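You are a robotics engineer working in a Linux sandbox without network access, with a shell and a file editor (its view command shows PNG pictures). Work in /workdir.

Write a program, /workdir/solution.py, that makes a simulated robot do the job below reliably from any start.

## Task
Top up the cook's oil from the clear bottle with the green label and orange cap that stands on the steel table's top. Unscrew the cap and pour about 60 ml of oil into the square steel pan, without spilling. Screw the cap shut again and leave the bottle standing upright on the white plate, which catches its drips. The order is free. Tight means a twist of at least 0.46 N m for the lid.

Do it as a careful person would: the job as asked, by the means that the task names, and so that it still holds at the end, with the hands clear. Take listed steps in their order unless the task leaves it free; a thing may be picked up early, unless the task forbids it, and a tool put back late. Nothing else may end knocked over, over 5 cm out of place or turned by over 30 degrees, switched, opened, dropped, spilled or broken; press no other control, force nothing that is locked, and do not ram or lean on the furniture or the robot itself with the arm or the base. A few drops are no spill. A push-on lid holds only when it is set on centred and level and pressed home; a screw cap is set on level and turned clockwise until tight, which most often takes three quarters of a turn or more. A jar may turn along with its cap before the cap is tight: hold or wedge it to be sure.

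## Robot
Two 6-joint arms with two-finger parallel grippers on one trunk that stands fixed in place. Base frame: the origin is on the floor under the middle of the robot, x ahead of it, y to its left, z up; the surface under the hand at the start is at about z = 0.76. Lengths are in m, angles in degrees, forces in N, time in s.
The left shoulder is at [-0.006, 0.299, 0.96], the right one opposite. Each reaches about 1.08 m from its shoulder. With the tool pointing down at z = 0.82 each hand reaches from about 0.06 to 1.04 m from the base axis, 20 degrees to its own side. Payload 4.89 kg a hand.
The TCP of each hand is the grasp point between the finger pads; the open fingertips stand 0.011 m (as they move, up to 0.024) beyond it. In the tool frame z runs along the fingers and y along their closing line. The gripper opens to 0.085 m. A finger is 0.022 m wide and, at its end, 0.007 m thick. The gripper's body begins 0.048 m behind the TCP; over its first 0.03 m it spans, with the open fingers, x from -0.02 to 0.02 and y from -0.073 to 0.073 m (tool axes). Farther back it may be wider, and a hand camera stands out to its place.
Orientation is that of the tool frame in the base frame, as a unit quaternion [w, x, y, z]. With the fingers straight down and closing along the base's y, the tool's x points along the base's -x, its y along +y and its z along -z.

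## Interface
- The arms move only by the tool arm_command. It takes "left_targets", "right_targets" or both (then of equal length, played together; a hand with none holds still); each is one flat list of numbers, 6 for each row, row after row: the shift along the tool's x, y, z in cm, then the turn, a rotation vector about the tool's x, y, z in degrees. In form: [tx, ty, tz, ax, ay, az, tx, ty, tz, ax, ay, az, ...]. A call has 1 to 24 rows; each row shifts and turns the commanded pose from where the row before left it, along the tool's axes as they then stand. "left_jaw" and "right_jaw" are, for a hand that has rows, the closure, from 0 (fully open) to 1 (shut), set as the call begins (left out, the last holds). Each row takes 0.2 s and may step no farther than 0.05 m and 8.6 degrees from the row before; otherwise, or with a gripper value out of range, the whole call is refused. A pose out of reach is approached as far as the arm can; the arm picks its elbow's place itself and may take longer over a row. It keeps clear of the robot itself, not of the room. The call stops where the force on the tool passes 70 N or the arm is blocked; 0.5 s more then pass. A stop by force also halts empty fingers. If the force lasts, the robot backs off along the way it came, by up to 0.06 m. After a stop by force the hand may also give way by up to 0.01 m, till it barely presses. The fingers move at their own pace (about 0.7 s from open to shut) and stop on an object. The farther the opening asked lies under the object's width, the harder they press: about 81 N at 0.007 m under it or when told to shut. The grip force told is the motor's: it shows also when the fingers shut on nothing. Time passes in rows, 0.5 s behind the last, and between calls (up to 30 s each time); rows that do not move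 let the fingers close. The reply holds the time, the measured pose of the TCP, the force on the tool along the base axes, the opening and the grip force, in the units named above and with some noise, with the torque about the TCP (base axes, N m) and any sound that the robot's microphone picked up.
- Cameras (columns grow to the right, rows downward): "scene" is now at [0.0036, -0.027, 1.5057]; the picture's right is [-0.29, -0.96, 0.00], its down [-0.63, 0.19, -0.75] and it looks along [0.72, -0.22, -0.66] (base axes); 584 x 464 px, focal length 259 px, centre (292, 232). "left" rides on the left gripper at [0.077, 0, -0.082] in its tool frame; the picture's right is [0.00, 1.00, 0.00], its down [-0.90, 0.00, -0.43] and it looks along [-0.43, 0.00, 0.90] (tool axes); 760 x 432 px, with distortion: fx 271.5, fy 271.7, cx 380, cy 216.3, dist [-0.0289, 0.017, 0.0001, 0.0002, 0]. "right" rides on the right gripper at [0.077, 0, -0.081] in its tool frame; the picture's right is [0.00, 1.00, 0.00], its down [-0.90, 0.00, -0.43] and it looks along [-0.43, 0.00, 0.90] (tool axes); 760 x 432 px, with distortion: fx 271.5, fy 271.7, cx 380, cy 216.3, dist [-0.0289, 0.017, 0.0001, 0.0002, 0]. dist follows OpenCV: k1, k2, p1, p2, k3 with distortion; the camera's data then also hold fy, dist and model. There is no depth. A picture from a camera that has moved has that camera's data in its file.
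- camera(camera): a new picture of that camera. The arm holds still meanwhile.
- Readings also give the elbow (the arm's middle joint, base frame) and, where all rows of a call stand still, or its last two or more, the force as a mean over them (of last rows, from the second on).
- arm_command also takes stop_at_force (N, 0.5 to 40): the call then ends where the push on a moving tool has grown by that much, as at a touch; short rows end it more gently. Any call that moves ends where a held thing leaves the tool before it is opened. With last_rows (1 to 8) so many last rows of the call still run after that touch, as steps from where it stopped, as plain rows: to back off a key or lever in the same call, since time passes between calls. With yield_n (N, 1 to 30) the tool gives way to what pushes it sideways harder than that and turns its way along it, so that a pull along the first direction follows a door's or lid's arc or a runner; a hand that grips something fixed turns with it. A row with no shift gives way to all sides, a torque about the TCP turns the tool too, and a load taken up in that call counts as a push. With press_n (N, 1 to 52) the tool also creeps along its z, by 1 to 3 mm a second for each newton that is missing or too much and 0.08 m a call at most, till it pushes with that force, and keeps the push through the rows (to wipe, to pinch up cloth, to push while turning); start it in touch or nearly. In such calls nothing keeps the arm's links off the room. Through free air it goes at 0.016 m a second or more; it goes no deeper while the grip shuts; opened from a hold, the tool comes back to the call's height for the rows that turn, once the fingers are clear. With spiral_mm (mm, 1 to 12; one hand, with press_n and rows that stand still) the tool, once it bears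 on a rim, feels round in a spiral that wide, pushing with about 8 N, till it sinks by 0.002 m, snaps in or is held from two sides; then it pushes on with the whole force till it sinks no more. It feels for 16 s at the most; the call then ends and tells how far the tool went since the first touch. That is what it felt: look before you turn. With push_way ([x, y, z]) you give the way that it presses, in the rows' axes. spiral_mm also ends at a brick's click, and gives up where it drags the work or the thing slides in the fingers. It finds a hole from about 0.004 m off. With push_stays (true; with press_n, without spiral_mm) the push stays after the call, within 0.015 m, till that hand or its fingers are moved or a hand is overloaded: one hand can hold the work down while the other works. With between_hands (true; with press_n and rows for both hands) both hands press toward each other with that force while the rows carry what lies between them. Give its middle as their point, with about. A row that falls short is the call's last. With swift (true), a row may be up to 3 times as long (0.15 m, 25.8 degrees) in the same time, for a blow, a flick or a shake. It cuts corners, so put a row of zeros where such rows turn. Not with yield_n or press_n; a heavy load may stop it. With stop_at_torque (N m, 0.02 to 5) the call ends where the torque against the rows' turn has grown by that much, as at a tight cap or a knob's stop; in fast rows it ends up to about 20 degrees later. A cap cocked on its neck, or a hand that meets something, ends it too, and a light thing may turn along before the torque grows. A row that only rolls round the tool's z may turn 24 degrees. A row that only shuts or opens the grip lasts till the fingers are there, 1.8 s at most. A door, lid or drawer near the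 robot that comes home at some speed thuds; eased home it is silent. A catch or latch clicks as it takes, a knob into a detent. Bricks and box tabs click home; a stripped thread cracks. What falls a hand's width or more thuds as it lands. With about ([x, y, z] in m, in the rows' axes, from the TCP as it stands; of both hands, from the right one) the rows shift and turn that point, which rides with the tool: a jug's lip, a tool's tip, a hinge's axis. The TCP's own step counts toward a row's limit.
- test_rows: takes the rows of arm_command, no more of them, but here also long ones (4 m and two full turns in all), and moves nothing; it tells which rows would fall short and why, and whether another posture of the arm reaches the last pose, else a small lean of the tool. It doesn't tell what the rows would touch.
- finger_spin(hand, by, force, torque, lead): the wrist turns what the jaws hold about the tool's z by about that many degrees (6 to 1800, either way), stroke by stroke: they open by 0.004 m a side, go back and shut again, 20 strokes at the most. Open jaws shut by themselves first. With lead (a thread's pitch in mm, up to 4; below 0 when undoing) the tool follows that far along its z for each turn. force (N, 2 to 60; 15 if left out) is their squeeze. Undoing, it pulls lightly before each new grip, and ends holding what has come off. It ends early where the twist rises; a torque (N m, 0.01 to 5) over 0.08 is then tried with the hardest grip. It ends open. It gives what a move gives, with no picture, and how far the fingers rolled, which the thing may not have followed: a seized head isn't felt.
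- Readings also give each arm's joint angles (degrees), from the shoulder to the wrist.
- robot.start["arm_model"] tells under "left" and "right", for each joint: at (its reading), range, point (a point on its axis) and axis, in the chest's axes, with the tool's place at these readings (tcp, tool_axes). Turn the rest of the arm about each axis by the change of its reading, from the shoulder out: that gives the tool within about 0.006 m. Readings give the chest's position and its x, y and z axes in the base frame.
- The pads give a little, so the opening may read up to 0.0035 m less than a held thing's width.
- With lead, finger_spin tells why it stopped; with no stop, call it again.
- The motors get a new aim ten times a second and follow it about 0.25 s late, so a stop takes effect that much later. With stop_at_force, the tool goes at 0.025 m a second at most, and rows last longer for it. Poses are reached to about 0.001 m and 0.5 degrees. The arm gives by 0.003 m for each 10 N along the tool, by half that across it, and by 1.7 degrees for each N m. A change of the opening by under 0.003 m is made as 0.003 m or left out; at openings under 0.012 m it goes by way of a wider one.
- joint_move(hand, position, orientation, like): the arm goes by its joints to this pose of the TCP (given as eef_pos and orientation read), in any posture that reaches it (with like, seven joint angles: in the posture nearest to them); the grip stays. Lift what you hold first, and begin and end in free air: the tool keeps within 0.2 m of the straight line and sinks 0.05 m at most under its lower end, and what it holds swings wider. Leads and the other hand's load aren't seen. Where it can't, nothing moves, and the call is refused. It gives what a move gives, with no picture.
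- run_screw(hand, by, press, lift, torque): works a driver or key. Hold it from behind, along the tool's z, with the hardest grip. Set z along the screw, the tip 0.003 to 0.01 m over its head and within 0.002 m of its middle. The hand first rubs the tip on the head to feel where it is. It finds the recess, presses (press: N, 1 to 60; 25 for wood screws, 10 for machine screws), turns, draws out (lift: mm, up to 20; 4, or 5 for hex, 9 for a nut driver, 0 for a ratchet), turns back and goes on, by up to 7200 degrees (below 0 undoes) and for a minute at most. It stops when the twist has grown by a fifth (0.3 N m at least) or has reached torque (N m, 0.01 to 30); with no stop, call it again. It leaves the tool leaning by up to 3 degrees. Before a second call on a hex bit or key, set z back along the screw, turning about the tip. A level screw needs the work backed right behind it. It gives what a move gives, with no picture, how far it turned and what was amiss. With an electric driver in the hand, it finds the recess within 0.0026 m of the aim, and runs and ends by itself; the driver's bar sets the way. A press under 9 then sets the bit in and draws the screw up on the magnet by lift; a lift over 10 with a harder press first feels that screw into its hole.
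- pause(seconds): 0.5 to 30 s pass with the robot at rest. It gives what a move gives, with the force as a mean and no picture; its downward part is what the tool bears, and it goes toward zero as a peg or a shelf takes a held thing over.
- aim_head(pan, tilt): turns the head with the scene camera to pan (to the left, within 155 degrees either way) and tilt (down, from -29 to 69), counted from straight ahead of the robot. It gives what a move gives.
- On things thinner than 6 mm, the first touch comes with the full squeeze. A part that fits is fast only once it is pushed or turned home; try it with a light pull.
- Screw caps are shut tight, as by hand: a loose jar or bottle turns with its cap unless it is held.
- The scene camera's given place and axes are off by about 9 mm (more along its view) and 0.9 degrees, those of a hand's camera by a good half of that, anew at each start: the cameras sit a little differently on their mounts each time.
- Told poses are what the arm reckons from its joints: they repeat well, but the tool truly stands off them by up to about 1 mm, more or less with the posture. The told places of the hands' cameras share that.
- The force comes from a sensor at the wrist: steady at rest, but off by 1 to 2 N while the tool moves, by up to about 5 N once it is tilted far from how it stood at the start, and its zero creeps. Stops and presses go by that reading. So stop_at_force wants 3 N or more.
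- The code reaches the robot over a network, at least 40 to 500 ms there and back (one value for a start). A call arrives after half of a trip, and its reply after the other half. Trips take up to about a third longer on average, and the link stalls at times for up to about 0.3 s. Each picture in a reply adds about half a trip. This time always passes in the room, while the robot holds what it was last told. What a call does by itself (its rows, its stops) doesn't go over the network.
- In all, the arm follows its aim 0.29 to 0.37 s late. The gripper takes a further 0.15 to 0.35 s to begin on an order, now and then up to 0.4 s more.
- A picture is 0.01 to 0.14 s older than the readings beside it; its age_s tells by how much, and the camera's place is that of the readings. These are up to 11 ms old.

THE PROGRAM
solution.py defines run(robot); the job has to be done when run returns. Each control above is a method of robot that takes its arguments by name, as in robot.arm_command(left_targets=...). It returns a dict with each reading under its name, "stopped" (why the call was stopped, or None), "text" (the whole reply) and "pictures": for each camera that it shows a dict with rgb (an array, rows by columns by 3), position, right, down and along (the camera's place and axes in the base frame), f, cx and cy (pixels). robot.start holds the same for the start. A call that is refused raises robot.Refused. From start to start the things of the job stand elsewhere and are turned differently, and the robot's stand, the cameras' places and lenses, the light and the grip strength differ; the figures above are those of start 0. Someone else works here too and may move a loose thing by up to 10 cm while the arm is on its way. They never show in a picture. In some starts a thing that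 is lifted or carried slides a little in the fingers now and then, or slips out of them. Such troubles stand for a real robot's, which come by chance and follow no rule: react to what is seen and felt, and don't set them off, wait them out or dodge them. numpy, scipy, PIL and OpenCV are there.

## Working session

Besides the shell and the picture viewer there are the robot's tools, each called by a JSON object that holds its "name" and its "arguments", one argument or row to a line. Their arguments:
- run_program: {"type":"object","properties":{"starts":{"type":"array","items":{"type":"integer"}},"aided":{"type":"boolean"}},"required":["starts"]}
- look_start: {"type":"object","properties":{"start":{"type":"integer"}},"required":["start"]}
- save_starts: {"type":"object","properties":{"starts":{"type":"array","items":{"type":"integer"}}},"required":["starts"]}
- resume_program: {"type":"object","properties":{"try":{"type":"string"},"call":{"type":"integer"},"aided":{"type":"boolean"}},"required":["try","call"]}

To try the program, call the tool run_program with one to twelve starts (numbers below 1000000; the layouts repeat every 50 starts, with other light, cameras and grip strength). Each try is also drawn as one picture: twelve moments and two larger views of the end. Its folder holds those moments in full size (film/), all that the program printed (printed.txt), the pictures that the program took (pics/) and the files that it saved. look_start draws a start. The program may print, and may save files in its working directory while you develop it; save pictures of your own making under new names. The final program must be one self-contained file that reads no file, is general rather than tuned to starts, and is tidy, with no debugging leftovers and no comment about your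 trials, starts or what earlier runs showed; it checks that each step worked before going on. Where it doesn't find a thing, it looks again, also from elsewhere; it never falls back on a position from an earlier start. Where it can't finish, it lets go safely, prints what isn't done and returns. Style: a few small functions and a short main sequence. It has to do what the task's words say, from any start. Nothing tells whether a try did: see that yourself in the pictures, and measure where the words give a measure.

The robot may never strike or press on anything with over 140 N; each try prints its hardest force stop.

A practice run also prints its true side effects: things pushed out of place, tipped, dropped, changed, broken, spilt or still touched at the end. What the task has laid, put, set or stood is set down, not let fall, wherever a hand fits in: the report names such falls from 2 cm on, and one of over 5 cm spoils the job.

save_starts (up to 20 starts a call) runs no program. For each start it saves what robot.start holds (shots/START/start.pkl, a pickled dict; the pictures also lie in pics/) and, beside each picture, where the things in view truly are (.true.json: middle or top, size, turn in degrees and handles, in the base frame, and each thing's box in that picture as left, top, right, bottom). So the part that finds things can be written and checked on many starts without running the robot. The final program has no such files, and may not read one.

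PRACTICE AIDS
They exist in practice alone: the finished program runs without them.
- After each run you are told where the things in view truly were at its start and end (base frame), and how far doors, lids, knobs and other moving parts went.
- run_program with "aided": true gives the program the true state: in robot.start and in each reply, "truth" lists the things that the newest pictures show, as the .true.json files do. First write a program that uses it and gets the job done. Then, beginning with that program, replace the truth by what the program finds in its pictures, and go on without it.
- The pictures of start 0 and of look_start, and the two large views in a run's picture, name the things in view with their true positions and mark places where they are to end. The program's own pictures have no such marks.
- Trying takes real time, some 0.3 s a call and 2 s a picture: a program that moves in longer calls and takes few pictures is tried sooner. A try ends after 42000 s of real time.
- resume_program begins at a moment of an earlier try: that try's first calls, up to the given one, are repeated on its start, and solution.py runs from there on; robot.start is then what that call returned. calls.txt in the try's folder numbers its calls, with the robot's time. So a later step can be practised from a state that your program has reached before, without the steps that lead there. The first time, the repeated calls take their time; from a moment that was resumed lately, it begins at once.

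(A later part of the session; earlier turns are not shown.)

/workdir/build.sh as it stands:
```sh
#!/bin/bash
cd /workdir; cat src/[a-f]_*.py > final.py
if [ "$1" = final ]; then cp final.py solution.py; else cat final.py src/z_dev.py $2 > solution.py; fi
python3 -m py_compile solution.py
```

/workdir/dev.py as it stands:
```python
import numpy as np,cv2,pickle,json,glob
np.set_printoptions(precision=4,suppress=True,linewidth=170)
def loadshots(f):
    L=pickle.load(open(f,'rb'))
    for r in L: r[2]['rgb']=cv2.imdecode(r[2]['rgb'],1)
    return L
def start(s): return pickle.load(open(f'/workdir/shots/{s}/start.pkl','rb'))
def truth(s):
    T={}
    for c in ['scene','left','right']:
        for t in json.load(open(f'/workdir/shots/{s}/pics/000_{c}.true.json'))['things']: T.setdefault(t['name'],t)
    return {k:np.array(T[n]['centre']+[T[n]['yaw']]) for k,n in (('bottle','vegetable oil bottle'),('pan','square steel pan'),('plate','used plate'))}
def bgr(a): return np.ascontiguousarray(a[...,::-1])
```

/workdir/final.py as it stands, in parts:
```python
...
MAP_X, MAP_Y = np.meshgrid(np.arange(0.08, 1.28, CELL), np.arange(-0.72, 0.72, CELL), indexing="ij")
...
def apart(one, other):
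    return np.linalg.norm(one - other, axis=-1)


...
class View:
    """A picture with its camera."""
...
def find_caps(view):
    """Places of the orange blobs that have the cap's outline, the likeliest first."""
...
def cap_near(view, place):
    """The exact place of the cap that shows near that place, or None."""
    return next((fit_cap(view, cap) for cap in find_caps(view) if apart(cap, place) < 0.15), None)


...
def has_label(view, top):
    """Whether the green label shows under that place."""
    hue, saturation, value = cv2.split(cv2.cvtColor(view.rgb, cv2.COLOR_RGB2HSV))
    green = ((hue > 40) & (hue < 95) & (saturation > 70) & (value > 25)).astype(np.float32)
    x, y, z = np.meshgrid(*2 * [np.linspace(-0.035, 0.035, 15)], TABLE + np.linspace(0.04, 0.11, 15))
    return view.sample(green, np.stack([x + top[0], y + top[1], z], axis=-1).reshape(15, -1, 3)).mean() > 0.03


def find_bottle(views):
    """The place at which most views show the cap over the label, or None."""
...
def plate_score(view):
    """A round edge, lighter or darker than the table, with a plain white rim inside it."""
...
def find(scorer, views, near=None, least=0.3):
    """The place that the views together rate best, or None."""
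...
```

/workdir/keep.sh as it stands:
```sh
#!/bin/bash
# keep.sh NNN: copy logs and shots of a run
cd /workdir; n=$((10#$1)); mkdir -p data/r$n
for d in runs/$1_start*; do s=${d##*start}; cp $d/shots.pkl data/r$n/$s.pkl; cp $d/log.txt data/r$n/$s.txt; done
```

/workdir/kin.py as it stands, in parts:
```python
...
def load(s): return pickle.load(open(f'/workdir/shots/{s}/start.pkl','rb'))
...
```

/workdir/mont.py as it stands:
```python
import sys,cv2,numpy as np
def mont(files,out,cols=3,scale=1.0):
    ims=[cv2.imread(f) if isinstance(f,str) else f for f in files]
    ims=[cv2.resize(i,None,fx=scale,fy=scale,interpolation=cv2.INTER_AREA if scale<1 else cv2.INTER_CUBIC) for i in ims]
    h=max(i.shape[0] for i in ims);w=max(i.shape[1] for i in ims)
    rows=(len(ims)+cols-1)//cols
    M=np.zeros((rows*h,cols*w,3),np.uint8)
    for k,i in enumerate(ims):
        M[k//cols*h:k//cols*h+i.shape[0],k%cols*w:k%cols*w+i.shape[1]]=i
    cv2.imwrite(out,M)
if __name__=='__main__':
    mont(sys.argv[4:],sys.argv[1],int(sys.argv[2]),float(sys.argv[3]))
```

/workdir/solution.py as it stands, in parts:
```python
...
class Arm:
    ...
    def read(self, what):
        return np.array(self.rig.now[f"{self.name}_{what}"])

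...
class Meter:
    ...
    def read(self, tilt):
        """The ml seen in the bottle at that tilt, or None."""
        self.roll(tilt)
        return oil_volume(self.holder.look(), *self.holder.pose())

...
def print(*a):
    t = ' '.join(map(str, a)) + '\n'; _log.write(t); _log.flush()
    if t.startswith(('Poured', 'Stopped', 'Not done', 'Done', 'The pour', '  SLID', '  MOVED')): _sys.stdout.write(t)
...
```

```bash
cd /workdir; ./keep.sh 025; for s in 115 105; do echo == $s; grep "^= \(PERTURB\|grip_cap\|carry\|take_again\|set_down\|touch_down\|measure\|hold\|tighten\)\|MOVED\|heard" data/r25/$s.txt | cut -c1-160; done; grep -n -B12 -A14 "MOVED" data/r25/105.txt | cut -c1-190 | head -60
```

```text
== 115
= PERTURB bottle take_by_cap
= grip_cap False [ 0.8697 -0.0623]
= grip_cap True [ 0.8681 -0.0624]
= touch_down 1.0338 
= set_down True 
= carry True 
= PERTURB bottle meet_at_bottle
= grip_cap False [0.5087 0.0156]
= grip_cap True [0.5084 0.0163]
= PERTURB pan_score
= hold 0.11199999999999999
= touch_down 0.8746 
= set_down True 
= touch_down 0.8746 
= set_down True 
= take_again None 
= hold 0.1132
= hold 0.1132
= hold 0.1216
= measure None full 918.7 poured 0.0
= measure None full 918.7 poured 16.9
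= measure None full 918.7 poured 34.7
= measure None full 918.7 poured 49.6
= measure None full 918.7 poured 56.4
= measure None full 918.7 poured 64.3
= touch_down 0.8845 
= set_down False 
= touch_down 1.0397 
= tighten True 
= PERTURB plate_score
= grip_cap True [0.5095 0.0182]
= touch_down 1.0559 
= set_down False 
= touch_down 1.036 
= set_down True 
= carry False 
= grip_cap True [0.5102 0.0195]
= touch_down 1.0433 
= set_down True 
= carry True 
== 105
= PERTURB bottle take_by_cap
= grip_cap False [ 0.4556 -0.1975]
= grip_cap True [ 0.4558 -0.1988]
= touch_down 1.037 
= set_down True 
= carry True 
= PERTURB bottle meet_at_bottle
= grip_cap False [ 0.7157 -0.0143]
= grip_cap True [ 0.7154 -0.0137]
= PERTURB pan_score
= hold 0.1154
= touch_down 0.8746 
= set_down True 
= touch_down 0.8746 
= set_down True 
= take_again None 
= hold 0.11099999999999999
= hold 0.11099999999999999
= hold 0.1114
= measure None full 987.6 poured 0.0
= measure None full 987.6 poured 26.0
= measure None full 987.6 poured 47.6
= measure None full 987.6 poured 59.9
= touch_down 0.8723 
= set_down True 
= touch_down 1.039 
= tighten True 
= PERTURB plate_score
= grip_cap True [ 0.7169 -0.0155]
  MOVED used plate [0.831, 0.243, 0.77] [0.829, 0.243, 0.776]
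= touch_down 1.052 
= set_down False 
  MOVED used plate [0.829, 0.243, 0.776] [0.831, 0.243, 0.77]
= touch_down 1.0368 
= set_down True 
= carry False 
= grip_cap True [ 0.7165 -0.0131]
= touch_down 1.0436 
= set_down True 
= carry True 
334-= cap_near [ 0.7169 -0.0155] 
335-  #225 356.3 arm l grip_cap<grip_cap<take_by_cap [0.7164, -0.0152, 1.086] F [-0.2, 0.1, -0.1] w 0.0853 0.0  
336-  #226 359.4 arm l grip_cap<grip_cap<take_by_cap [0.7178, -0.0157, 1.0363] F [0.0, -0.2, -0.5] w 0.0853 0.1  
337-  #227 361.9 arm l jaw<grip_cap<grip_cap [0.7177, -0.0156, 1.0364] F [0.2, 0.0, -0.6] w 0.036 78.2  
338-= grip_cap True [ 0.7169 -0.0155]
339-= route (array([0.7 , 0.06]), 0.08) 
340-  #228 364.0 arm l carry<stand_on_plate<run [0.7176, -0.0161, 1.1157] F [0.5, 0.0, -8.8] w 0.036 78.4  
341-  #229 367.7 arm l carry<stand_on_plate<run [0.7576, 0.2398, 1.1164] F [0.0, -0.2, -8.4] w 0.036 77.9  
342-  #230 371.6 arm l touch_down<set_down<carry [0.7574, 0.2397, 1.071] F [0.3, 0.3, -8.1] w 0.036 77.6  
343-  #231 373.9 arm l touch_down<set_down<carry [0.7577, 0.2401, 1.0565] F [0.3, 0.5, -5.0] w 0.036 78.1 stopped in row 8 (left hand): the force on the tool changed by as much as was asked;
344-  #232 375.0 arm l touch_down<set_down<carry [0.7575, 0.2401, 1.0544] F [-0.1, -0.1, -4.3] w 0.036 78.3  
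345-  #233 376.4 arm l touch_down<set_down<carry [0.757, 0.2397, 1.0523] F [-0.1, 0.0, -3.8] w 0.036 77.8 stopped in row 4 (left hand): the force on the tool changed by as much as was asked;
346:  MOVED used plate [0.831, 0.243, 0.77] [0.829, 0.243, 0.776]
347-  #234 377.5 arm l touch_down<set_down<carry [0.7565, 0.2395, 1.0516] F [-0.3, -0.1, -2.2] w 0.036 77.7  
348-  #235 378.7 arm l touch_down<set_down<carry [0.7567, 0.2395, 1.052] F [-0.9, -0.2, -3.8] w 0.036 77.9 stopped in row 2 (left hand): the force on the tool changed by as much as was asked
349-  #236 379.8 arm l touch_down<set_down<carry [0.7566, 0.2396, 1.0516] F [-0.8, -0.2, -0.9] w 0.036 77.3  
350-  #237 381.0 arm l touch_down<set_down<carry [0.757, 0.2395, 1.052] F [0.3, -0.1, -3.8] w 0.036 78.5 stopped in row 2 (left hand): the force on the tool changed by as much as was asked; 
351-  #238 382.1 arm l touch_down<set_down<carry [0.7566, 0.2395, 1.0516] F [-1.0, -0.1, -0.3] w 0.036 77.2  
352-= touch_down 1.052 
353-= set_down False 
354-  #239 384.0 arm l carry<stand_on_plate<run [0.7582, 0.2403, 1.1127] F [-0.2, 0.2, -8.8] w 0.036 77.9  
355:  MOVED used plate [0.829, 0.243, 0.776] [0.831, 0.243, 0.77]
356-  #240 387.7 arm l carry<stand_on_plate<run [0.7159, -0.0153, 1.1152] F [0.1, 0.3, -8.5] w 0.036 78.7  
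357-  #241 391.8 arm l touch_down<set_down<carry [0.716, -0.0152, 1.0686] F [0.2, 0.1, -8.0] w 0.036 77.4  
358-  #242 395.2 arm l touch_down<set_down<carry [0.7162, -0.015, 1.0368] F [0.4, 0.0, -5.6] w 0.036 77.7 stopped in row 14 (left hand): the force on the tool changed by as much as was asked
359-  #243 396.3 arm l touch_down<set_down<carry [0.7164, -0.0149, 1.0368] F [0.3, 0.7, 0.3] w 0.036 77.6  
360-= touch_down 1.0368 
361-= set_down True 
362-  #244 399.7 arm l jaw<release<carry [0.7169, -0.015, 1.0367] F [0.0, -0.3, -1.1] w 0.0853 0.1  
363-  #245 401.6 arm l release<carry<stand_on_plate [0.7161, -0.015, 1.1136] F [-0.1, 0.1, -1.5] w 0.0853 0.1  
364-= carry False 
365-  #246 402.9 arm l park<park<survey_anew [0.6901, 0.0022, 1.1801] F [0.2, -0.2, -1.3] w 0.0853 0.2  
366-  #247 405.8 arm l park<park<survey_anew [0.4487, 0.2983, 1.2616] F [0.1, -0.2, -1.0] w 0.0853 0.1  
367-  #248 cam scene survey_anew<stand_on_plate<run [81] tle[0.717, -0.013, 0.896] -51.0 0 pan[0.71, -0.276, 0.81] 56.0 0 ate[0.831, 0.243, 0.77] 18.0 0
368-  #249 cam left survey_anew<stand_on_plate<run [82] tle[0.717, -0.013, 0.896] -51.0 0 pan[0.71, -0.276, 0.81] 56.0 0 ate[0.831, 0.243, 0.77] 18.0 0
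369-  #250 cam right survey_anew<stand_on_plate<run [83] tle[0.717, -0.013, 0.896] -51.0 0 pan[0.71, -0.276, 0.81] 56.0 0 ate[0.831, 0.243, 0.77] 18.0 0
```

```bash
cd /workdir && ./build.sh final && wc -l solution.py && awk 'length>120' solution.py && grep -n "open(\|pickle\|truth\|imwrite\|#" solution.py | cut -c1-150 && python - <<'E'
import ast,re
src=open('/workdir/solution.py').read(); tree=ast.parse(src)
names=[n.name for n in ast.walk(tree) if isinstance(n,(ast.FunctionDef,ast.ClassDef))]
names+=[t.id for n in tree.body if isinstance(n,ast.Assign) for tt in n.targets for t in ast.walk(tt) if isinstance(t,ast.Name)]
print('unused:',[n for n in names if len(re.findall(r'\b'+n+r'\b',src))<2])
print('longest:',sorted([(n.end_lineno-n.lineno+1,n.name) for n in ast.walk(tree) if isinstance(n,ast.FunctionDef)])[-5:])
E
cp solution.py old/final_v1.py; sed -n '/^def meet_at_bottle/,/^def sight_ring/p;/^def run/,$p' solution.py
```

```text
1033 solution.py
12:DOSE = 60.0     # ml
14:# Sizes of the things, in m; the bottle's heights count from its foot.
17:RING_HEIGHT, RING_RADIUS = 0.2535, 0.0165       # the orange ring that stays on the neck
18:HALF_WIDTH, SQUARENESS = 0.038, 3.2             # the body's section is a superellipse
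23:# Heights at which the fingers meet the cap and the body, and that of the hand that pours.
26:# A finger pad's outline in the tool's frame: each edge's ends, its lighter side and how many points it gets.
32:# The map of the table, seen from above.
57:# ---------------------------------------------------------------- seeing
96:        if self.on_hand:    # its own fingers hide the lower middle
385:# ---------------------------------------------------------------- moving
415:    FLIPPED = np.array([0, 40, 0, 100, 50, -85, 0.0])   # joint angles with the wrist over a level hand
555:# ---------------------------------------------------------------- finding and planning
641:# ---------------------------------------------------------------- carrying the bottle by its cap
754:# ---------------------------------------------------------------- holding the bottle, and its cap
863:# ---------------------------------------------------------------- pouring
991:# ---------------------------------------------------------------- the job
unused: []
longest: [(17, 'solve'), (19, 'carry'), (21, 'serve'), (23, 'bottle_turn'), (26, 'run')]
def meet_at_bottle(rig, scene, holder, capper):
    """At a free place, bring the holder near the body and close the capper on the cap; return the holder's heading."""
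    spot = None
    for _ in range(5):
        if spot is None or apart(scene.bottle, spot) > 0.04:
            spot, heading = bring_to_work(rig, scene, holder, capper)
        axes = tool(heading, 0, True)
        back = at(scene.bottle, BODY_HOLD) - 0.14 * axes[:, 2]
        rig.park()
        holder.swing(back + 0.3 * UP, axes, flipped=True)
        holder.go(back, step=0.025)
        if grip_cap(capper, scene, 90):
            return heading
        rig.park()
    raise Trouble("the cap could not be grasped")


def hold_bottle(rig, scene, holder, capper):
    """End with the capper on the cap and the holder on the body's flat sides."""
    heading = meet_at_bottle(rig, scene, holder, capper)
    square_up(scene, holder, capper, heading)
    axes = tool(heading, 0, True)
    holder.go(at(scene.bottle, BODY_HOLD) - 0.07 * axes[:, 2], axes, step=0.02)
    holder.go(at(scene.bottle, BODY_HOLD), axes, step=0.005, stop_at_force=8)
    grip_body(holder)


def sight_ring(capper, tip, axes):
def run(robot):
    rig, place_for_cap = Rig(robot), None
    undone = ["pouring the oil", "shutting the cap", "standing the bottle on the plate"]
    try:
        for arm in rig.arms:
            arm.calibrate()
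        scene = Scene(rig)
        holder, capper = (rig.right, rig.left) if scene.plate[1] < scene.pan[1] else (rig.left, rig.right)
        hold_bottle(rig, scene, holder, capper)
        place_for_cap = scene.free_place()
        seat = unscrew(capper)
        poured = pour(scene, holder, capper)
        print(f"Poured about {poured:.0f} ml.")
        if abs(poured - DOSE) < 15:
            undone.remove("pouring the oil")
        screw_on(holder, capper, seat)
        place_for_cap = None
        undone.remove("shutting the cap")
        holder.release(0.14)
        rig.park()
        stand_on_plate(rig, scene, holder)
        undone.remove("standing the bottle on the plate")
    except (Trouble, robot.Refused) as trouble:
        print("Stopped:", trouble)
    let_go(rig, place_for_cap)
    print("Not done: " + ", ".join(undone) + "." if undone else "Done.")
```

{"name": "run_program", "arguments": {
  "starts": [30,31,32,33,34,35,36,37,38,39],
  "aided": false
}}

```text
start 30: the program ran to its end; ended at 302 s after 246 calls; force stops 0; side effects: none; picture: runs/026_start30/film.png
truly, at the start (base frame, m): vegetable oil bottle middle [0.925, 0.116, 0.896], turned -127.0 degrees; square steel pan middle [0.69, 0.176, 0.81], turned -124.0 degrees; used plate middle [0.567, -0.173, 0.77], turned -9.0 degrees; egg middle [0.354, 0.262, 0.856], turned 1.0 degrees; egg middle [0.383, 0.321, 0.84], turned -20.0 degrees; egg middle [0.412, 0.294, 0.82], turned 135.0 degrees; steel basin middle [0.453, 0.311, 0.822], turned -90.0 degrees; egg middle [0.374, 0.243, 0.82], turned -7.0 degrees; egg middle [0.46, 0.379, 0.822], turned 93.0 degrees; egg middle [0.46, 0.42, 0.838], turned -32.0 degrees; egg middle [0.415, 0.359, 0.82], turned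 -18.0 degrees; egg middle [0.506, 0.406, 0.823], turned 155.0 degrees; egg middle [0.349, 0.288, 0.817], turned 36.0 degrees; egg middle [0.477, 0.269, 0.786], turned -135.0 degrees; egg middle [0.528, 0.26, 0.785], turned 119.0 degrees; egg middle [0.491, 0.219, 0.785], turned 87.0 degrees
truly, at the end (base frame, m): vegetable oil bottle middle [0.567, -0.172, 0.903], turned -149.0 degrees; square steel pan middle [0.69, 0.176, 0.81], turned -124.0 degrees; used plate middle [0.567, -0.173, 0.77], turned -9.0 degrees; lid middle [0.567, -0.172, 1.034], turned -74.0 degrees; egg middle [0.354, 0.262, 0.856], turned 1.0 degrees; egg middle [0.383, 0.321, 0.84], turned -20.0 degrees; egg middle [0.46, 0.42, 0.838], turned -32.0 degrees; egg middle [0.412, 0.294, 0.82], turned 135.0 degrees; egg middle [0.415, 0.359, 0.82], turned -18.0 degrees; egg middle [0.46, 0.379, 0.822], turned 93.0 degrees; steel basin middle [0.453, 0.311, 0.822], turned -90.0 degrees; egg middle [0.372, 0.383, 0.826], turned 90.0 degrees; egg middle [0.408, 0.409, 0.827], turned 163.0 degrees
Poured about 57 ml.
Done.

start 31: the program ran to its end; ended at 328 s after 233 calls; force stops 0; side effects: none; picture: runs/026_start31/film.png
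truly, at the start (base frame, m): vegetable oil bottle middle [0.987, -0.145, 0.896], turned -9.0 degrees; square steel pan middle [0.84, 0.126, 0.81], turned -124.0 degrees; used plate middle [0.717, -0.188, 0.77], turned 29.0 degrees; egg middle [0.504, 0.212, 0.856], turned 1.0 degrees; egg middle [0.533, 0.271, 0.84], turned -20.0 degrees; egg middle [0.524, 0.193, 0.82], turned -7.0 degrees; egg middle [0.562, 0.244, 0.82], turned 135.0 degrees; egg middle [0.499, 0.238, 0.817], turned 36.0 degrees; egg middle [0.499, 0.29, 0.823], turned -55.0 degrees; egg middle [0.565, 0.309, 0.82], turned -18.0 degrees; egg middle [0.522, 0.333, 0.826], turned 90.0 degrees; steel basin middle [0.604, 0.261, 0.822], turned -90.0 degrees; egg middle [0.559, 0.359, 0.827], turned 163.0 degrees; egg middle [0.611, 0.329, 0.822], turned 93.0 degrees; egg middle [0.61, 0.37, 0.838], turned -32.0 degrees; egg middle [0.552, 0.181, 0.785], turned -166.0 degrees
truly, at the end (base frame, m): vegetable oil bottle middle [0.717, -0.187, 0.903], turned 23.0 degrees; square steel pan middle [0.84, 0.126, 0.81], turned -124.0 degrees; used plate middle [0.717, -0.188, 0.77], turned 29.0 degrees; lid middle [0.717, -0.187, 1.034], turned 65.0 degrees; egg middle [0.504, 0.212, 0.856], turned 1.0 degrees; egg middle [0.533, 0.271, 0.84], turned -20.0 degrees; egg middle [0.499, 0.29, 0.823], turned -55.0 degrees; egg middle [0.522, 0.333, 0.826], turned 90.0 degrees
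Poured about 62 ml.
Done.

start 32: the program ran to its end; ended at 371 s after 234 calls; force stops 0; side effects: none; picture: runs/026_start32/film.png
truly, at the start (base frame, m): vegetable oil bottle middle [1.024, 0.036, 0.896], turned 63.0 degrees; square steel pan middle [0.79, 0.076, 0.81], turned -124.0 degrees; used plate middle [0.681, -0.316, 0.77], turned 144.0 degrees; egg middle [0.454, 0.162, 0.856], turned 1.0 degrees
truly, at the end (base frame, m): vegetable oil bottle middle [0.677, -0.311, 0.903], turned 19.0 degrees; square steel pan middle [0.79, 0.076, 0.81], turned -124.0 degrees; used plate middle [0.681, -0.316, 0.77], turned 144.0 degrees; lid middle [0.677, -0.311, 1.034], turned 139.0 degrees; egg middle [0.454, 0.162, 0.856], turned 1.0 degrees; egg middle [0.483, 0.221, 0.84], turned -20.0 degrees; egg middle [0.472, 0.283, 0.826], turned 90.0 degrees; egg middle [0.56, 0.32, 0.838], turned -32.0 degrees; egg middle [0.508, 0.309, 0.827], turned 163.0 degrees; egg middle [0.449, 0.24, 0.823], turned -55.0 degrees; egg middle [0.515, 0.259, 0.82], turned -18.0 degrees
Poured about 66 ml.
Done.

start 33: the program ran to its end; ended at 312 s after 217 calls; force stops 0; side effects: none; picture: runs/026_start33/film.png
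truly, at the start (base frame, m): vegetable oil bottle middle [0.935, -0.151, 0.896], turned -28.0 degrees; square steel pan middle [0.84, 0.126, 0.81], turned -124.0 degrees; used plate middle [0.716, -0.179, 0.77], turned -78.0 degrees; egg middle [0.504, 0.212, 0.856], turned 1.0 degrees; egg middle [0.533, 0.271, 0.84], turned -20.0 degrees; egg middle [0.524, 0.193, 0.82], turned -7.0 degrees; egg middle [0.499, 0.238, 0.817], turned 36.0 degrees; egg middle [0.499, 0.29, 0.823], turned -55.0 degrees; egg middle [0.562, 0.244, 0.82], turned 135.0 degrees; egg middle [0.522, 0.333, 0.826], turned 90.0 degrees; egg middle [0.565, 0.309, 0.82], turned -18.0 degrees
truly, at the end (base frame, m): vegetable oil bottle middle [0.714, -0.179, 0.903], turned -67.0 degrees; square steel pan middle [0.84, 0.126, 0.81], turned -124.0 degrees; used plate middle [0.716, -0.179, 0.77], turned -78.0 degrees; lid middle [0.714, -0.179, 1.034], turned 37.0 degrees; egg middle [0.504, 0.212, 0.856], turned 1.0 degrees; egg middle [0.533, 0.27, 0.84], turned -20.0 degrees; egg middle [0.499, 0.29, 0.823], turned -55.0 degrees; egg middle [0.522, 0.333, 0.826], turned 90.0 degrees
Poured about 63 ml.
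Done.

start 34: the program ran to its end; ended at 45 s after 30 calls; force stops 0; side effects: none; picture: runs/026_start34/film.png
truly, at the start (base frame, m): vegetable oil bottle middle [0.316, -0.154, 0.896], turned -26.0 degrees; square steel pan middle [0.56, -0.226, 0.81], turned 56.0 degrees; used plate middle [0.676, 0.196, 0.77], turned 98.0 degrees; lid middle [0.316, -0.154, 1.027], turned -26.0 degrees; small white bowl middle [0.39, -0.319, 0.791], turned 90.0 degrees; steel spoon middle [0.454, -0.388, 0.767], turned 27.0 degrees; eggshell chip middle [0.42, -0.234, 0.762], turned 90.0 degrees
truly, at the end (base frame, m): vegetable oil bottle middle [0.316, -0.154, 0.896], turned -26.0 degrees; square steel pan middle [0.56, -0.226, 0.81], turned 56.0 degrees; used plate middle [0.676, 0.196, 0.77], turned 98.0 degrees; lid middle [0.316, -0.154, 1.027], turned -26.0 degrees
Stopped: the bottle, the pan and the plate were not all found
Not done: pouring the oil, shutting the cap, standing the bottle on the plate.

start 35: the program ran to its end; ended at 347 s after 241 calls; force stops 0; side effects: none; picture: runs/026_start35/film.png
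truly, at the start (base frame, m): vegetable oil bottle middle [0.952, -0.205, 0.896], turned -138.0 degrees; square steel pan middle [0.84, 0.076, 0.81], turned -124.0 degrees; used plate middle [0.738, -0.329, 0.77], turned -82.0 degrees; egg middle [0.504, 0.162, 0.856], turned 1.0 degrees; egg middle [0.524, 0.143, 0.82], turned -7.0 degrees; egg middle [0.533, 0.221, 0.84], turned -20.0 degrees; egg middle [0.499, 0.188, 0.817], turned 36.0 degrees; egg middle [0.562, 0.194, 0.82], turned 135.0 degrees; egg middle [0.499, 0.24, 0.823], turned -55.0 degrees; egg middle [0.552, 0.131, 0.785], turned -166.0 degrees; egg middle [0.522, 0.283, 0.826], turned 90.0 degrees; egg middle [0.565, 0.259, 0.82], turned -18.0 degrees; steel basin middle [0.604, 0.211, 0.822], turned -90.0 degrees; egg middle [0.51, 0.219, 0.785], turned -13.0 degrees; egg middle [0.599, 0.131, 0.785], turned 173.0 degrees; egg middle [0.579, 0.173, 0.785], turned 149.0 degrees
truly, at the end (base frame, m): vegetable oil bottle middle [0.742, -0.325, 0.903], turned -160.0 degrees; square steel pan middle [0.84, 0.076, 0.81], turned -124.0 degrees; used plate middle [0.738, -0.329, 0.77], turned -82.0 degrees; lid middle [0.742, -0.325, 1.034], turned -75.0 degrees; egg middle [0.504, 0.162, 0.856], turned 1.0 degrees; egg middle [0.533, 0.221, 0.84], turned -20.0 degrees; egg middle [0.522, 0.283, 0.826], turned 90.0 degrees; egg middle [0.499, 0.24, 0.823], turned -55.0 degrees; egg middle [0.558, 0.309, 0.827], turned 163.0 degrees
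Poured about 64 ml.
Done.

start 36: the program ran to its end; ended at 369 s after 234 calls; force stops 0; side effects: none; picture: runs/026_start36/film.png
truly, at the start (base frame, m): vegetable oil bottle middle [0.9, 0.119, 0.896], turned 149.0 degrees; square steel pan middle [0.64, 0.226, 0.81], turned -124.0 degrees; used plate middle [0.527, -0.256, 0.77], turned -61.0 degrees; lid middle [0.9, 0.119, 1.027], turned 149.0 degrees; egg middle [0.478, 0.31, 0.785], turned 119.0 degrees; egg middle [0.441, 0.269, 0.785], turned 87.0 degrees; egg middle [0.508, 0.351, 0.789], turned -160.0 degrees; egg middle [0.304, 0.312, 0.856], turned 1.0 degrees; steel basin middle [0.404, 0.361, 0.822], turned -90.0 degrees; egg middle [0.362, 0.344, 0.82], turned 135.0 degrees; blue paper slip middle [0.586, 0.235, 0.76], its own corners [[0.579, 0.265, 0.76], [0.568, 0.209, 0.76], [0.593, 0.205, 0.76], [0.604, 0.261, 0.76]], 100% lying open; egg middle [0.427, 0.319, 0.786], turned -135.0 degrees; egg middle [0.458, 0.351, 0.785], turned 64.0 degrees; egg middle [0.399, 0.281, 0.785], turned 173.0 degrees; egg middle [0.333, 0.371, 0.84], turned -20.0 degrees; egg middle [0.324, 0.293, 0.82], turned -7.0 degrees
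truly, at the end (base frame, m): vegetable oil bottle middle [0.528, -0.255, 0.903], turned 112.0 degrees; square steel pan middle [0.64, 0.226, 0.81], turned -124.0 degrees; used plate middle [0.527, -0.256, 0.77], turned -61.0 degrees; lid middle [0.528, -0.255, 1.034], turned -172.0 degrees; egg middle [0.304, 0.312, 0.856], turned 1.0 degrees; egg middle [0.333, 0.371, 0.84], turned -20.0 degrees
Poured about 61 ml.
Done.

start 37: the program ran to its end; ended at 316 s after 247 calls; force stops 0; side effects: none; picture: runs/026_start37/film.png
truly, at the start (base frame, m): vegetable oil bottle middle [0.857, 0.169, 0.896], turned -90.0 degrees; square steel pan middle [0.64, 0.226, 0.81], turned -124.0 degrees; used plate middle [0.515, -0.195, 0.77], turned 111.0 degrees; egg middle [0.304, 0.312, 0.856], turned 1.0 degrees; steel tongs middle [0.695, -0.326, 0.775], turned -93.0 degrees
truly, at the end (base frame, m): vegetable oil bottle middle [0.515, -0.197, 0.903], turned -153.0 degrees; square steel pan middle [0.64, 0.226, 0.81], turned -124.0 degrees; used plate middle [0.515, -0.195, 0.77], turned 111.0 degrees; lid middle [0.515, -0.197, 1.034], turned -62.0 degrees; egg middle [0.304, 0.312, 0.856], turned 1.0 degrees; egg middle [0.333, 0.371, 0.84], turned -20.0 degrees
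Poured about 59 ml.
Done.

start 38: the program ran to its end; ended at 633 s after 366 calls; force stops 0; side effects: none; picture: runs/026_start38/film.png
truly, at the start (base frame, m): vegetable oil bottle middle [0.941, -0.225, 0.896], turned -95.0 degrees; square steel pan middle [0.89, 0.126, 0.81], turned -124.0 degrees; used plate middle [0.77, -0.235, 0.77], turned 85.0 degrees; egg middle [0.554, 0.212, 0.856], turned 1.0 degrees; egg middle [0.583, 0.27, 0.84], turned -20.0 degrees; egg middle [0.574, 0.193, 0.82], turned -7.0 degrees; egg middle [0.549, 0.238, 0.817], turned 36.0 degrees; lid middle [0.941, -0.225, 1.027], turned -95.0 degrees
truly, at the end (base frame, m): vegetable oil bottle middle [0.821, -0.359, 0.896], turned -77.0 degrees; square steel pan middle [0.89, 0.126, 0.81], turned -124.0 degrees; used plate middle [0.77, -0.235, 0.77], turned 85.0 degrees; egg middle [0.554, 0.212, 0.856], turned 1.0 degrees; lid middle [0.821, -0.359, 1.028], turned -34.0 degrees; egg middle [0.583, 0.27, 0.84], turned -20.0 degrees; egg middle [0.549, 0.29, 0.823], turned -55.0 degrees
Poured about 60 ml.
Stopped: nothing bears the bottle
Not done: standing the bottle on the plate.

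start 39: the program ran to its end; ended at 345 s after 231 calls; force stops 0; side effects: none; picture: runs/026_start39/film.png
truly, at the start (base frame, m): vegetable oil bottle middle [0.854, -0.087, 0.896], turned -105.0 degrees; square steel pan middle [0.79, 0.126, 0.81], turned -124.0 degrees; used plate middle [0.703, -0.257, 0.77], turned 177.0 degrees; lid middle [0.854, -0.087, 1.027], turned -105.0 degrees; egg middle [0.454, 0.212, 0.856], turned 1.0 degrees; egg middle [0.483, 0.271, 0.84], turned -20.0 degrees; egg middle [0.474, 0.193, 0.82], turned -7.0 degrees; egg middle [0.449, 0.238, 0.817], turned 36.0 degrees
truly, at the end (base frame, m): vegetable oil bottle middle [0.7, -0.264, 0.903], turned -158.0 degrees; square steel pan middle [0.79, 0.126, 0.81], turned -124.0 degrees; used plate middle [0.703, -0.257, 0.77], turned 177.0 degrees; lid middle [0.701, -0.264, 1.034], turned -49.0 degrees; egg middle [0.454, 0.212, 0.856], turned 1.0 degrees; egg middle [0.483, 0.271, 0.84], turned -20.0 degrees; egg middle [0.472, 0.333, 0.826], turned 90.0 degrees; egg middle [0.449, 0.29, 0.823], turned -55.0 degrees; egg middle [0.509, 0.359, 0.827], turned 163.0 degrees; egg middle [0.56, 0.37, 0.838], turned -32.0 degrees; egg middle [0.515, 0.309, 0.82], turned -18.0 degrees; egg middle [0.512, 0.244, 0.82], turned 135.0 degrees
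Poured about 60 ml.
Done.
```

```bash
cd /workdir; ls runs/026_start34 runs/026_start34/pics | head -50; ls runs/026_start38/pics | grep png | tail -75 | tr '\n' ' '; cat runs/026_start38/calls.txt | tail -150 | awk '{printf "%s:%s ", $1, substr($4,1,3)}'
```

```text
runs/026_start34:
calls.txt
film
film.png
pics
printed.txt
solution.py

runs/026_start34/pics:
000_left.json
000_left.png
000_right.json
000_right.png
000_scene.json
000_scene.png
002_left.json
002_left.png
004_left.json
004_left.png
007_left.json
007_left.png
009_right.json
009_right.png
011_right.json
011_right.png
014_right.json
014_right.png
016_left.json
016_left.png
018_right.json
018_right.png
020_left.json
020_left.png
023_right.json
023_right.png
025_left.json
025_left.png
028_right.json
028_right.png
031_left.json
031_left.png
033_right.json
033_right.png
163_right.png 165_right.png 167_right.png 169_right.png 172_right.png 174_right.png 176_right.png 178_right.png 179_left.png 182_right.png 185_right.png 187_right.png 189_right.png 191_right.png 193_right.png 195_right.png 197_right.png 198_left.png 202_right.png 204_right.png 206_right.png 208_right.png 210_right.png 212_right.png 214_right.png 216_right.png 231_left.png 234_left.png 250_right.png 252_right.png 254_right.png 269_right.png 271_right.png 273_scene.png 274_left.png 275_right.png 277_left.png 279_right.png 281_left.png 283_right.png 285_right.png 289_right.png 291_right.png 305_right.png 306_right.png 308_scene.png 309_left.png 310_right.png 312_left.png 314_right.png 316_left.png 318_right.png 320_right.png 323_right.png 325_right.png 343_scene.png 344_left.png 345_right.png 347_left.png 349_right.png 351_left.png 353_right.png 355_right.png 358_right.png 360_right.png 378_scene.png 379_left.png 380_right.png 382_left.png 384_right.png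 386_left.png 388_right.png 390_right.png 393_right.png 395_right.png 217:arm 218:cam 219:arm 220:cam 221:arm 222:arm 223:arm 224:arm 225:arm 226:arm 227:arm 228:arm 229:arm 230:arm 231:arm 232:arm 233:arm 234:cam 235:cam 236:arm 237:cam 238:cam 239:cam 240:arm 241:cam 242:arm 243:cam 244:arm 245:cam 246:arm 247:cam 248:arm 249:cam 250:arm 251:arm 252:cam 253:arm 254:cam 255:arm 256:arm 257:arm 258:arm 259:arm 260:arm 261:arm 262:arm 263:arm 264:arm 265:arm 266:arm 267:cam 268:cam 269:arm 270:cam 271:cam 272:cam 273:arm 274:cam 275:arm 276:cam 277:arm 278:cam 279:arm 280:cam 281:arm 282:cam 283:arm 284:arm 285:cam 286:arm 287:cam 288:arm 289:arm 290:arm 291:arm 292:arm 293:arm 294:arm 295:arm 296:arm 297:arm 298:arm 299:arm 300:arm 301:arm 302:arm 303:cam 304:cam 305:cam 306:arm 307:cam 308:arm 309:cam 310:arm 311:cam 312:arm 313:cam 314:arm 315:cam 316:arm 317:arm 318:cam 319:arm 320:cam 321:arm 322:arm 323:arm 324:arm 325:arm 326:arm 327:arm 328:arm 329:arm 330:arm 331:arm 332:arm 333:arm 334:arm 335:arm 336:cam 337:cam 338:cam 339:arm 340:cam 341:arm 342:cam 343:arm 344:cam 345:arm 346:cam 347:arm 348:cam 349:arm 350:arm 351:cam 352:arm 353:cam 354:arm 355:arm 356:arm 357:arm 358:arm 359:arm 360:arm 361:arm 362:arm 363:arm 364:arm 365:arm 366:arm 
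```

View /workdir/runs/026_start38/film.png

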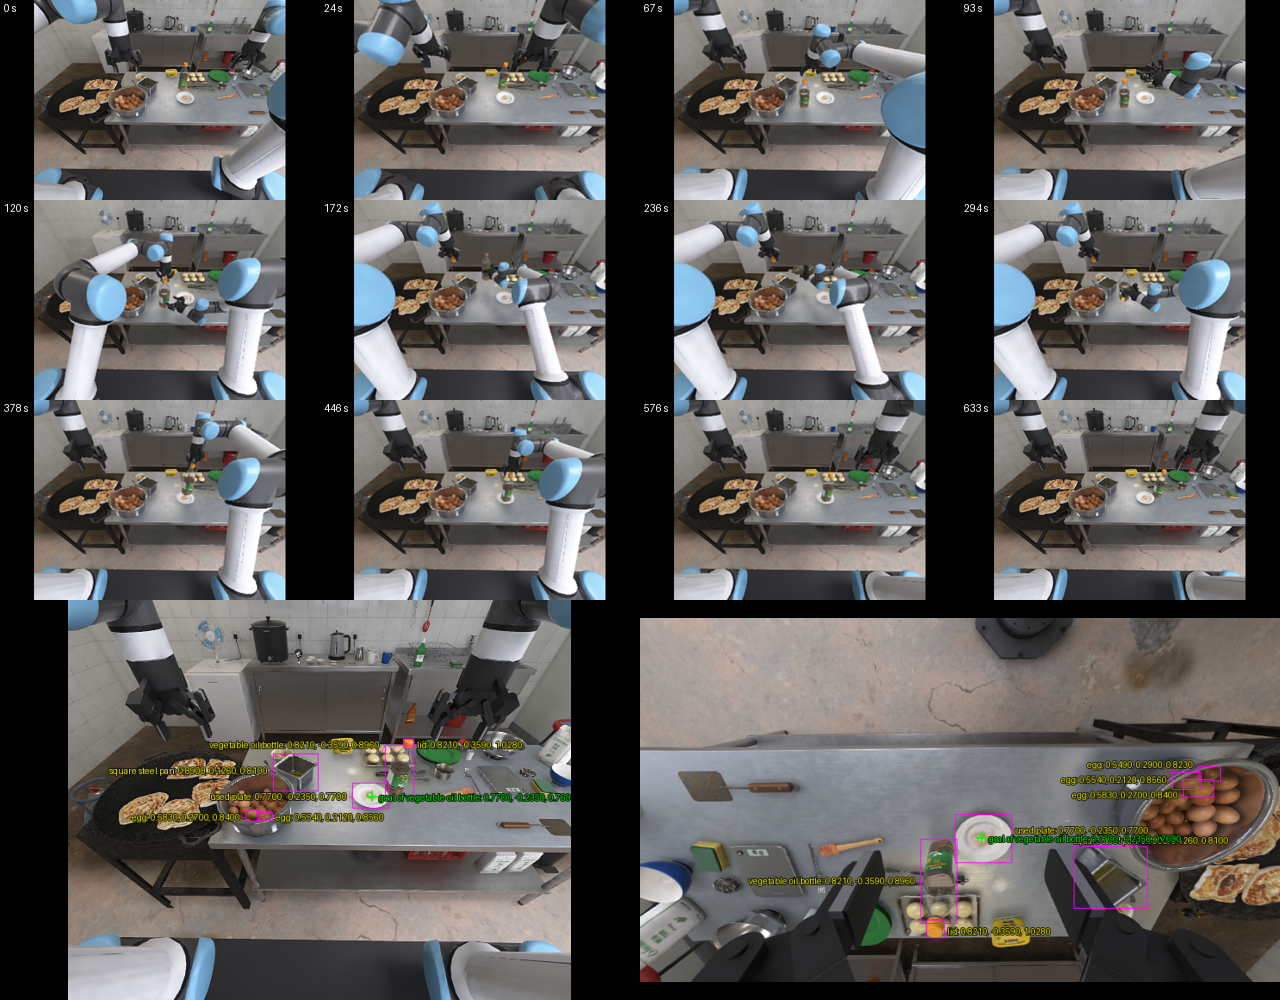

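```bash
cd /workdir && cat runs/026_start38/pics/269_right.json | head -30; cat > k24.py <<'E'
from dev import *
from mont import mont
exec(open('final.py').read())
def pic(run,name):
    d=json.load(open(f'runs/{run}/pics/{name}.json')); d['rgb']=bgr(cv2.imread(f'runs/{run}/pics/{name}.png')); return View(d)
if __name__=='__main__':
    P=np.array([0.77,-0.235]); ims=[]
    for n in (250,269,271,285,305,306,320,355,390):
        v=pic('026_start38',f'{n}_right'); s,seen=plate_score(v); s=s*seen
        d=np.hypot(MAP_X-P[0],MAP_Y-P[1])
        print(n,v.position,find(plate_score,[v],P,0.0),'true %.2f'%s[d<0.012].max(),'other %.2f'%s[(d>0.03)&(d<0.15)].max(),cap_near(v,P))
        ims.append(bgr(v.rgb))
    mont(ims,'v/m.png',3,0.7)
E
python k24.py
```

```text
{"position": [0.5076, -0.3036, 1.2299], "right": [-0.2525, 0.9676, 0.0001], "down": [0.6805, 0.1775, 0.711], "along": [0.6879, 0.1797, -0.7032], "f": 271.5, "cx": 380.0, "cy": 216.3, "fy": 271.7, "dist": [-0.0289, 0.017, 0.0001, 0.0002, 0], "model": "radial", "age_s": 0.036}250 [ 0.5107 -0.3035  1.2301] [ 0.772 -0.232] true 0.89 other 0.37 None
269 [ 0.5076 -0.3036  1.2299] [ 0.828 -0.356] true 0.32 other 0.34 [ 0.7799 -0.2293]
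271 [ 0.5076 -0.3037  1.23  ] [ 0.828 -0.356] true 0.31 other 0.33 [ 0.7798 -0.2295]
285 [ 0.5079 -0.3032  1.2299] [ 0.828 -0.352] true 0.32 other 0.32 [ 0.7789 -0.2291]
305 [ 0.5031 -0.3042  1.2298] [ 0.828 -0.352] true 0.28 other 0.33 [ 0.7734 -0.2306]
306 [ 0.5031 -0.304   1.2297] [ 0.828 -0.352] true 0.28 other 0.32 [ 0.7728 -0.2308]
320 [ 0.5037 -0.3043  1.2299] [ 0.828 -0.352] true 0.28 other 0.30 [ 0.7741 -0.2303]
355 [ 0.5042 -0.3044  1.2288] [ 0.828 -0.356] true 0.28 other 0.31 [ 0.7746 -0.2299]
390 [ 0.5043 -0.3014  1.23  ] [ 0.828 -0.356] true 0.28 other 0.36 [ 0.7742 -0.2317]
```

View /workdir/v/m.png

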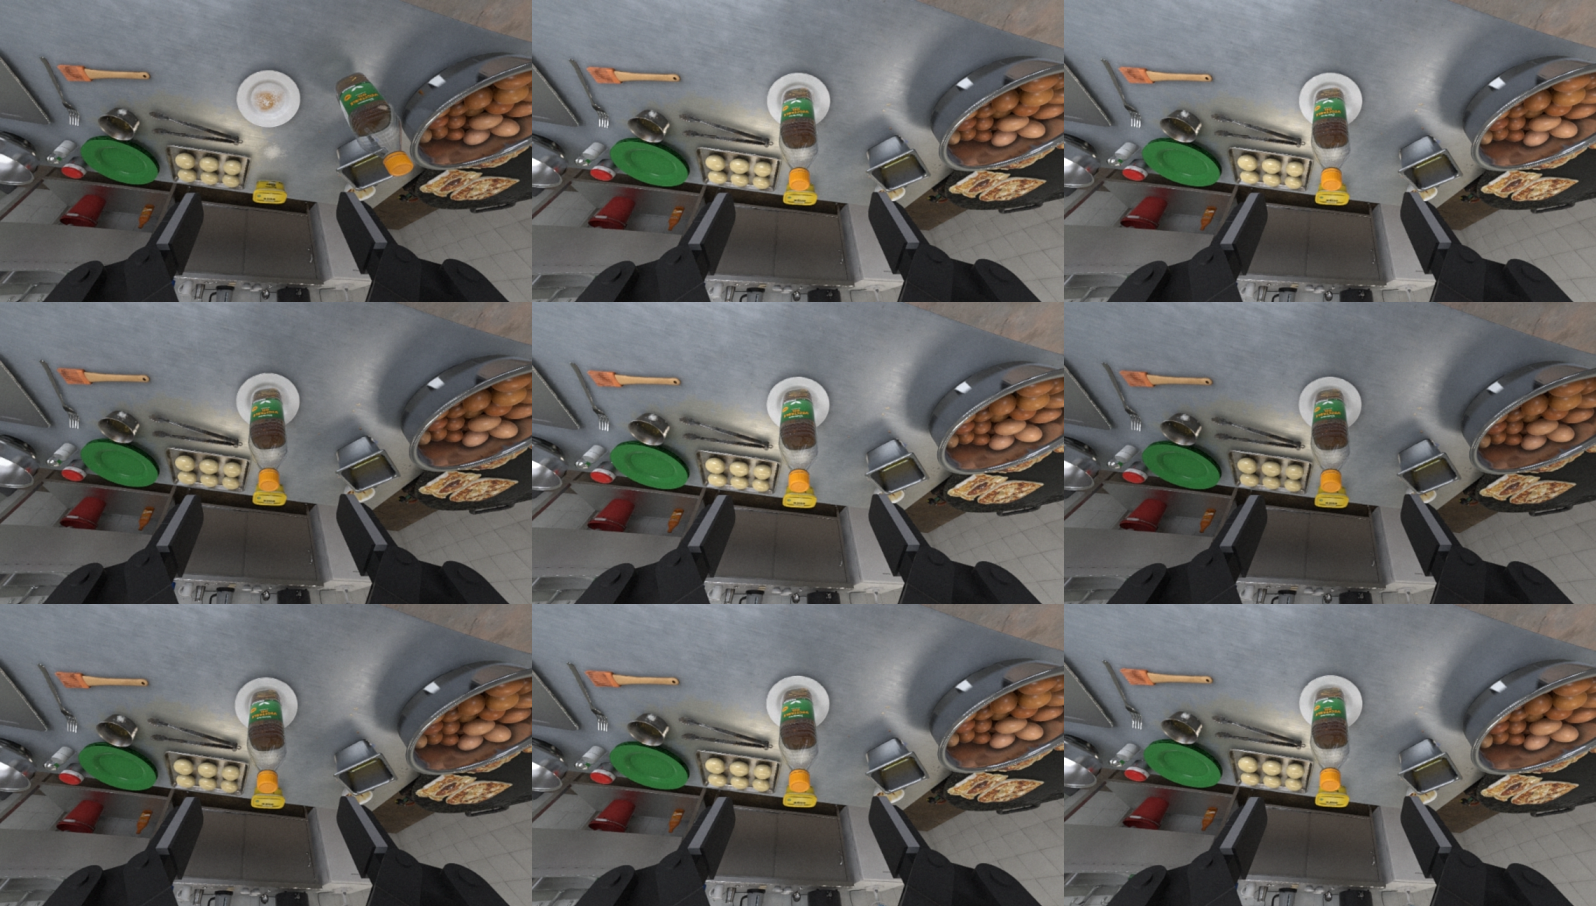

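```bash
cd /workdir && cat > k25.py <<'E'
from k24 import *
names=['000_scene','000_left','000_right','016_left','018_right','020_left','023_right','025_left','028_right','031_left','033_right']
V=[pic('026_start34',n) for n in names]
B,Pn,Pl=np.array([0.316,-0.154]),np.array([0.56,-0.226]),np.array([0.676,0.196])
for n,v in zip(names,V):
    o=[]
    for sc,P in ((pan_score,Pn),(plate_score,Pl)):
        s,seen=sc(v); d=np.hypot(MAP_X-P[0],MAP_Y-P[1]); o.append('%s %.2f seen %d other %.2f'%(sc.__name__,s[d<0.015].max(),seen[d<0.015].max(),(s*seen)[d>0.04].max()))
    c=[p for p in find_caps(v) if apart(p,B)<0.05]
    print(n,o,c[:1],[has_label(v,p) for p in c[:1]])
for k in (7,9,11): print(find_bottle(V[:k]),find(pan_score,V[:k]),find(plate_score,V[:k]))
mont([bgr(v.rgb) for v in V],'v/m.png',3,0.7)
E
python k25.py
```

```text
000_scene ['pan_score 0.68 seen 1 other 0.70', 'plate_score 0.49 seen 1 other 0.35'] [array([ 0.3257, -0.1429])] [np.False_]
000_left ['pan_score 0.86 seen 0 other 0.50', 'plate_score 0.70 seen 0 other 0.24'] [] []
000_right ['pan_score 0.88 seen 1 other 0.36', 'plate_score 0.84 seen 1 other 0.25'] [] []
016_left ['pan_score 0.82 seen 1 other 0.44', 'plate_score 0.75 seen 1 other 0.27'] [] []
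018_right ['pan_score 0.86 seen 1 other 0.46', 'plate_score 0.77 seen 1 other 0.24'] [] []
020_left ['pan_score 0.50 seen 0 other 0.29', 'plate_score 0.74 seen 1 other 0.25'] [] []
023_right ['pan_score 0.55 seen 0 other 0.44', 'plate_score 0.76 seen 1 other 0.23'] [] []
025_left ['pan_score 0.82 seen 1 other 0.46', 'plate_score 0.87 seen 0 other 0.21'] [] []
028_right ['pan_score 0.89 seen 0 other 0.50', 'plate_score 0.87 seen 0 other 0.33'] [array([ 0.3139, -0.1513])] [np.False_]
031_left ['pan_score 0.00 seen 0 other 0.29', 'plate_score 0.64 seen 1 other 0.24'] [] []
033_right ['pan_score 0.46 seen 0 other 0.33', 'plate_score 0.44 seen 0 other 0.20'] [] []
None [ 0.56  -0.216] [0.68  0.204]
None [ 0.56  -0.216] [0.68  0.204]
None [ 0.56  -0.216] [0.676 0.204]
```

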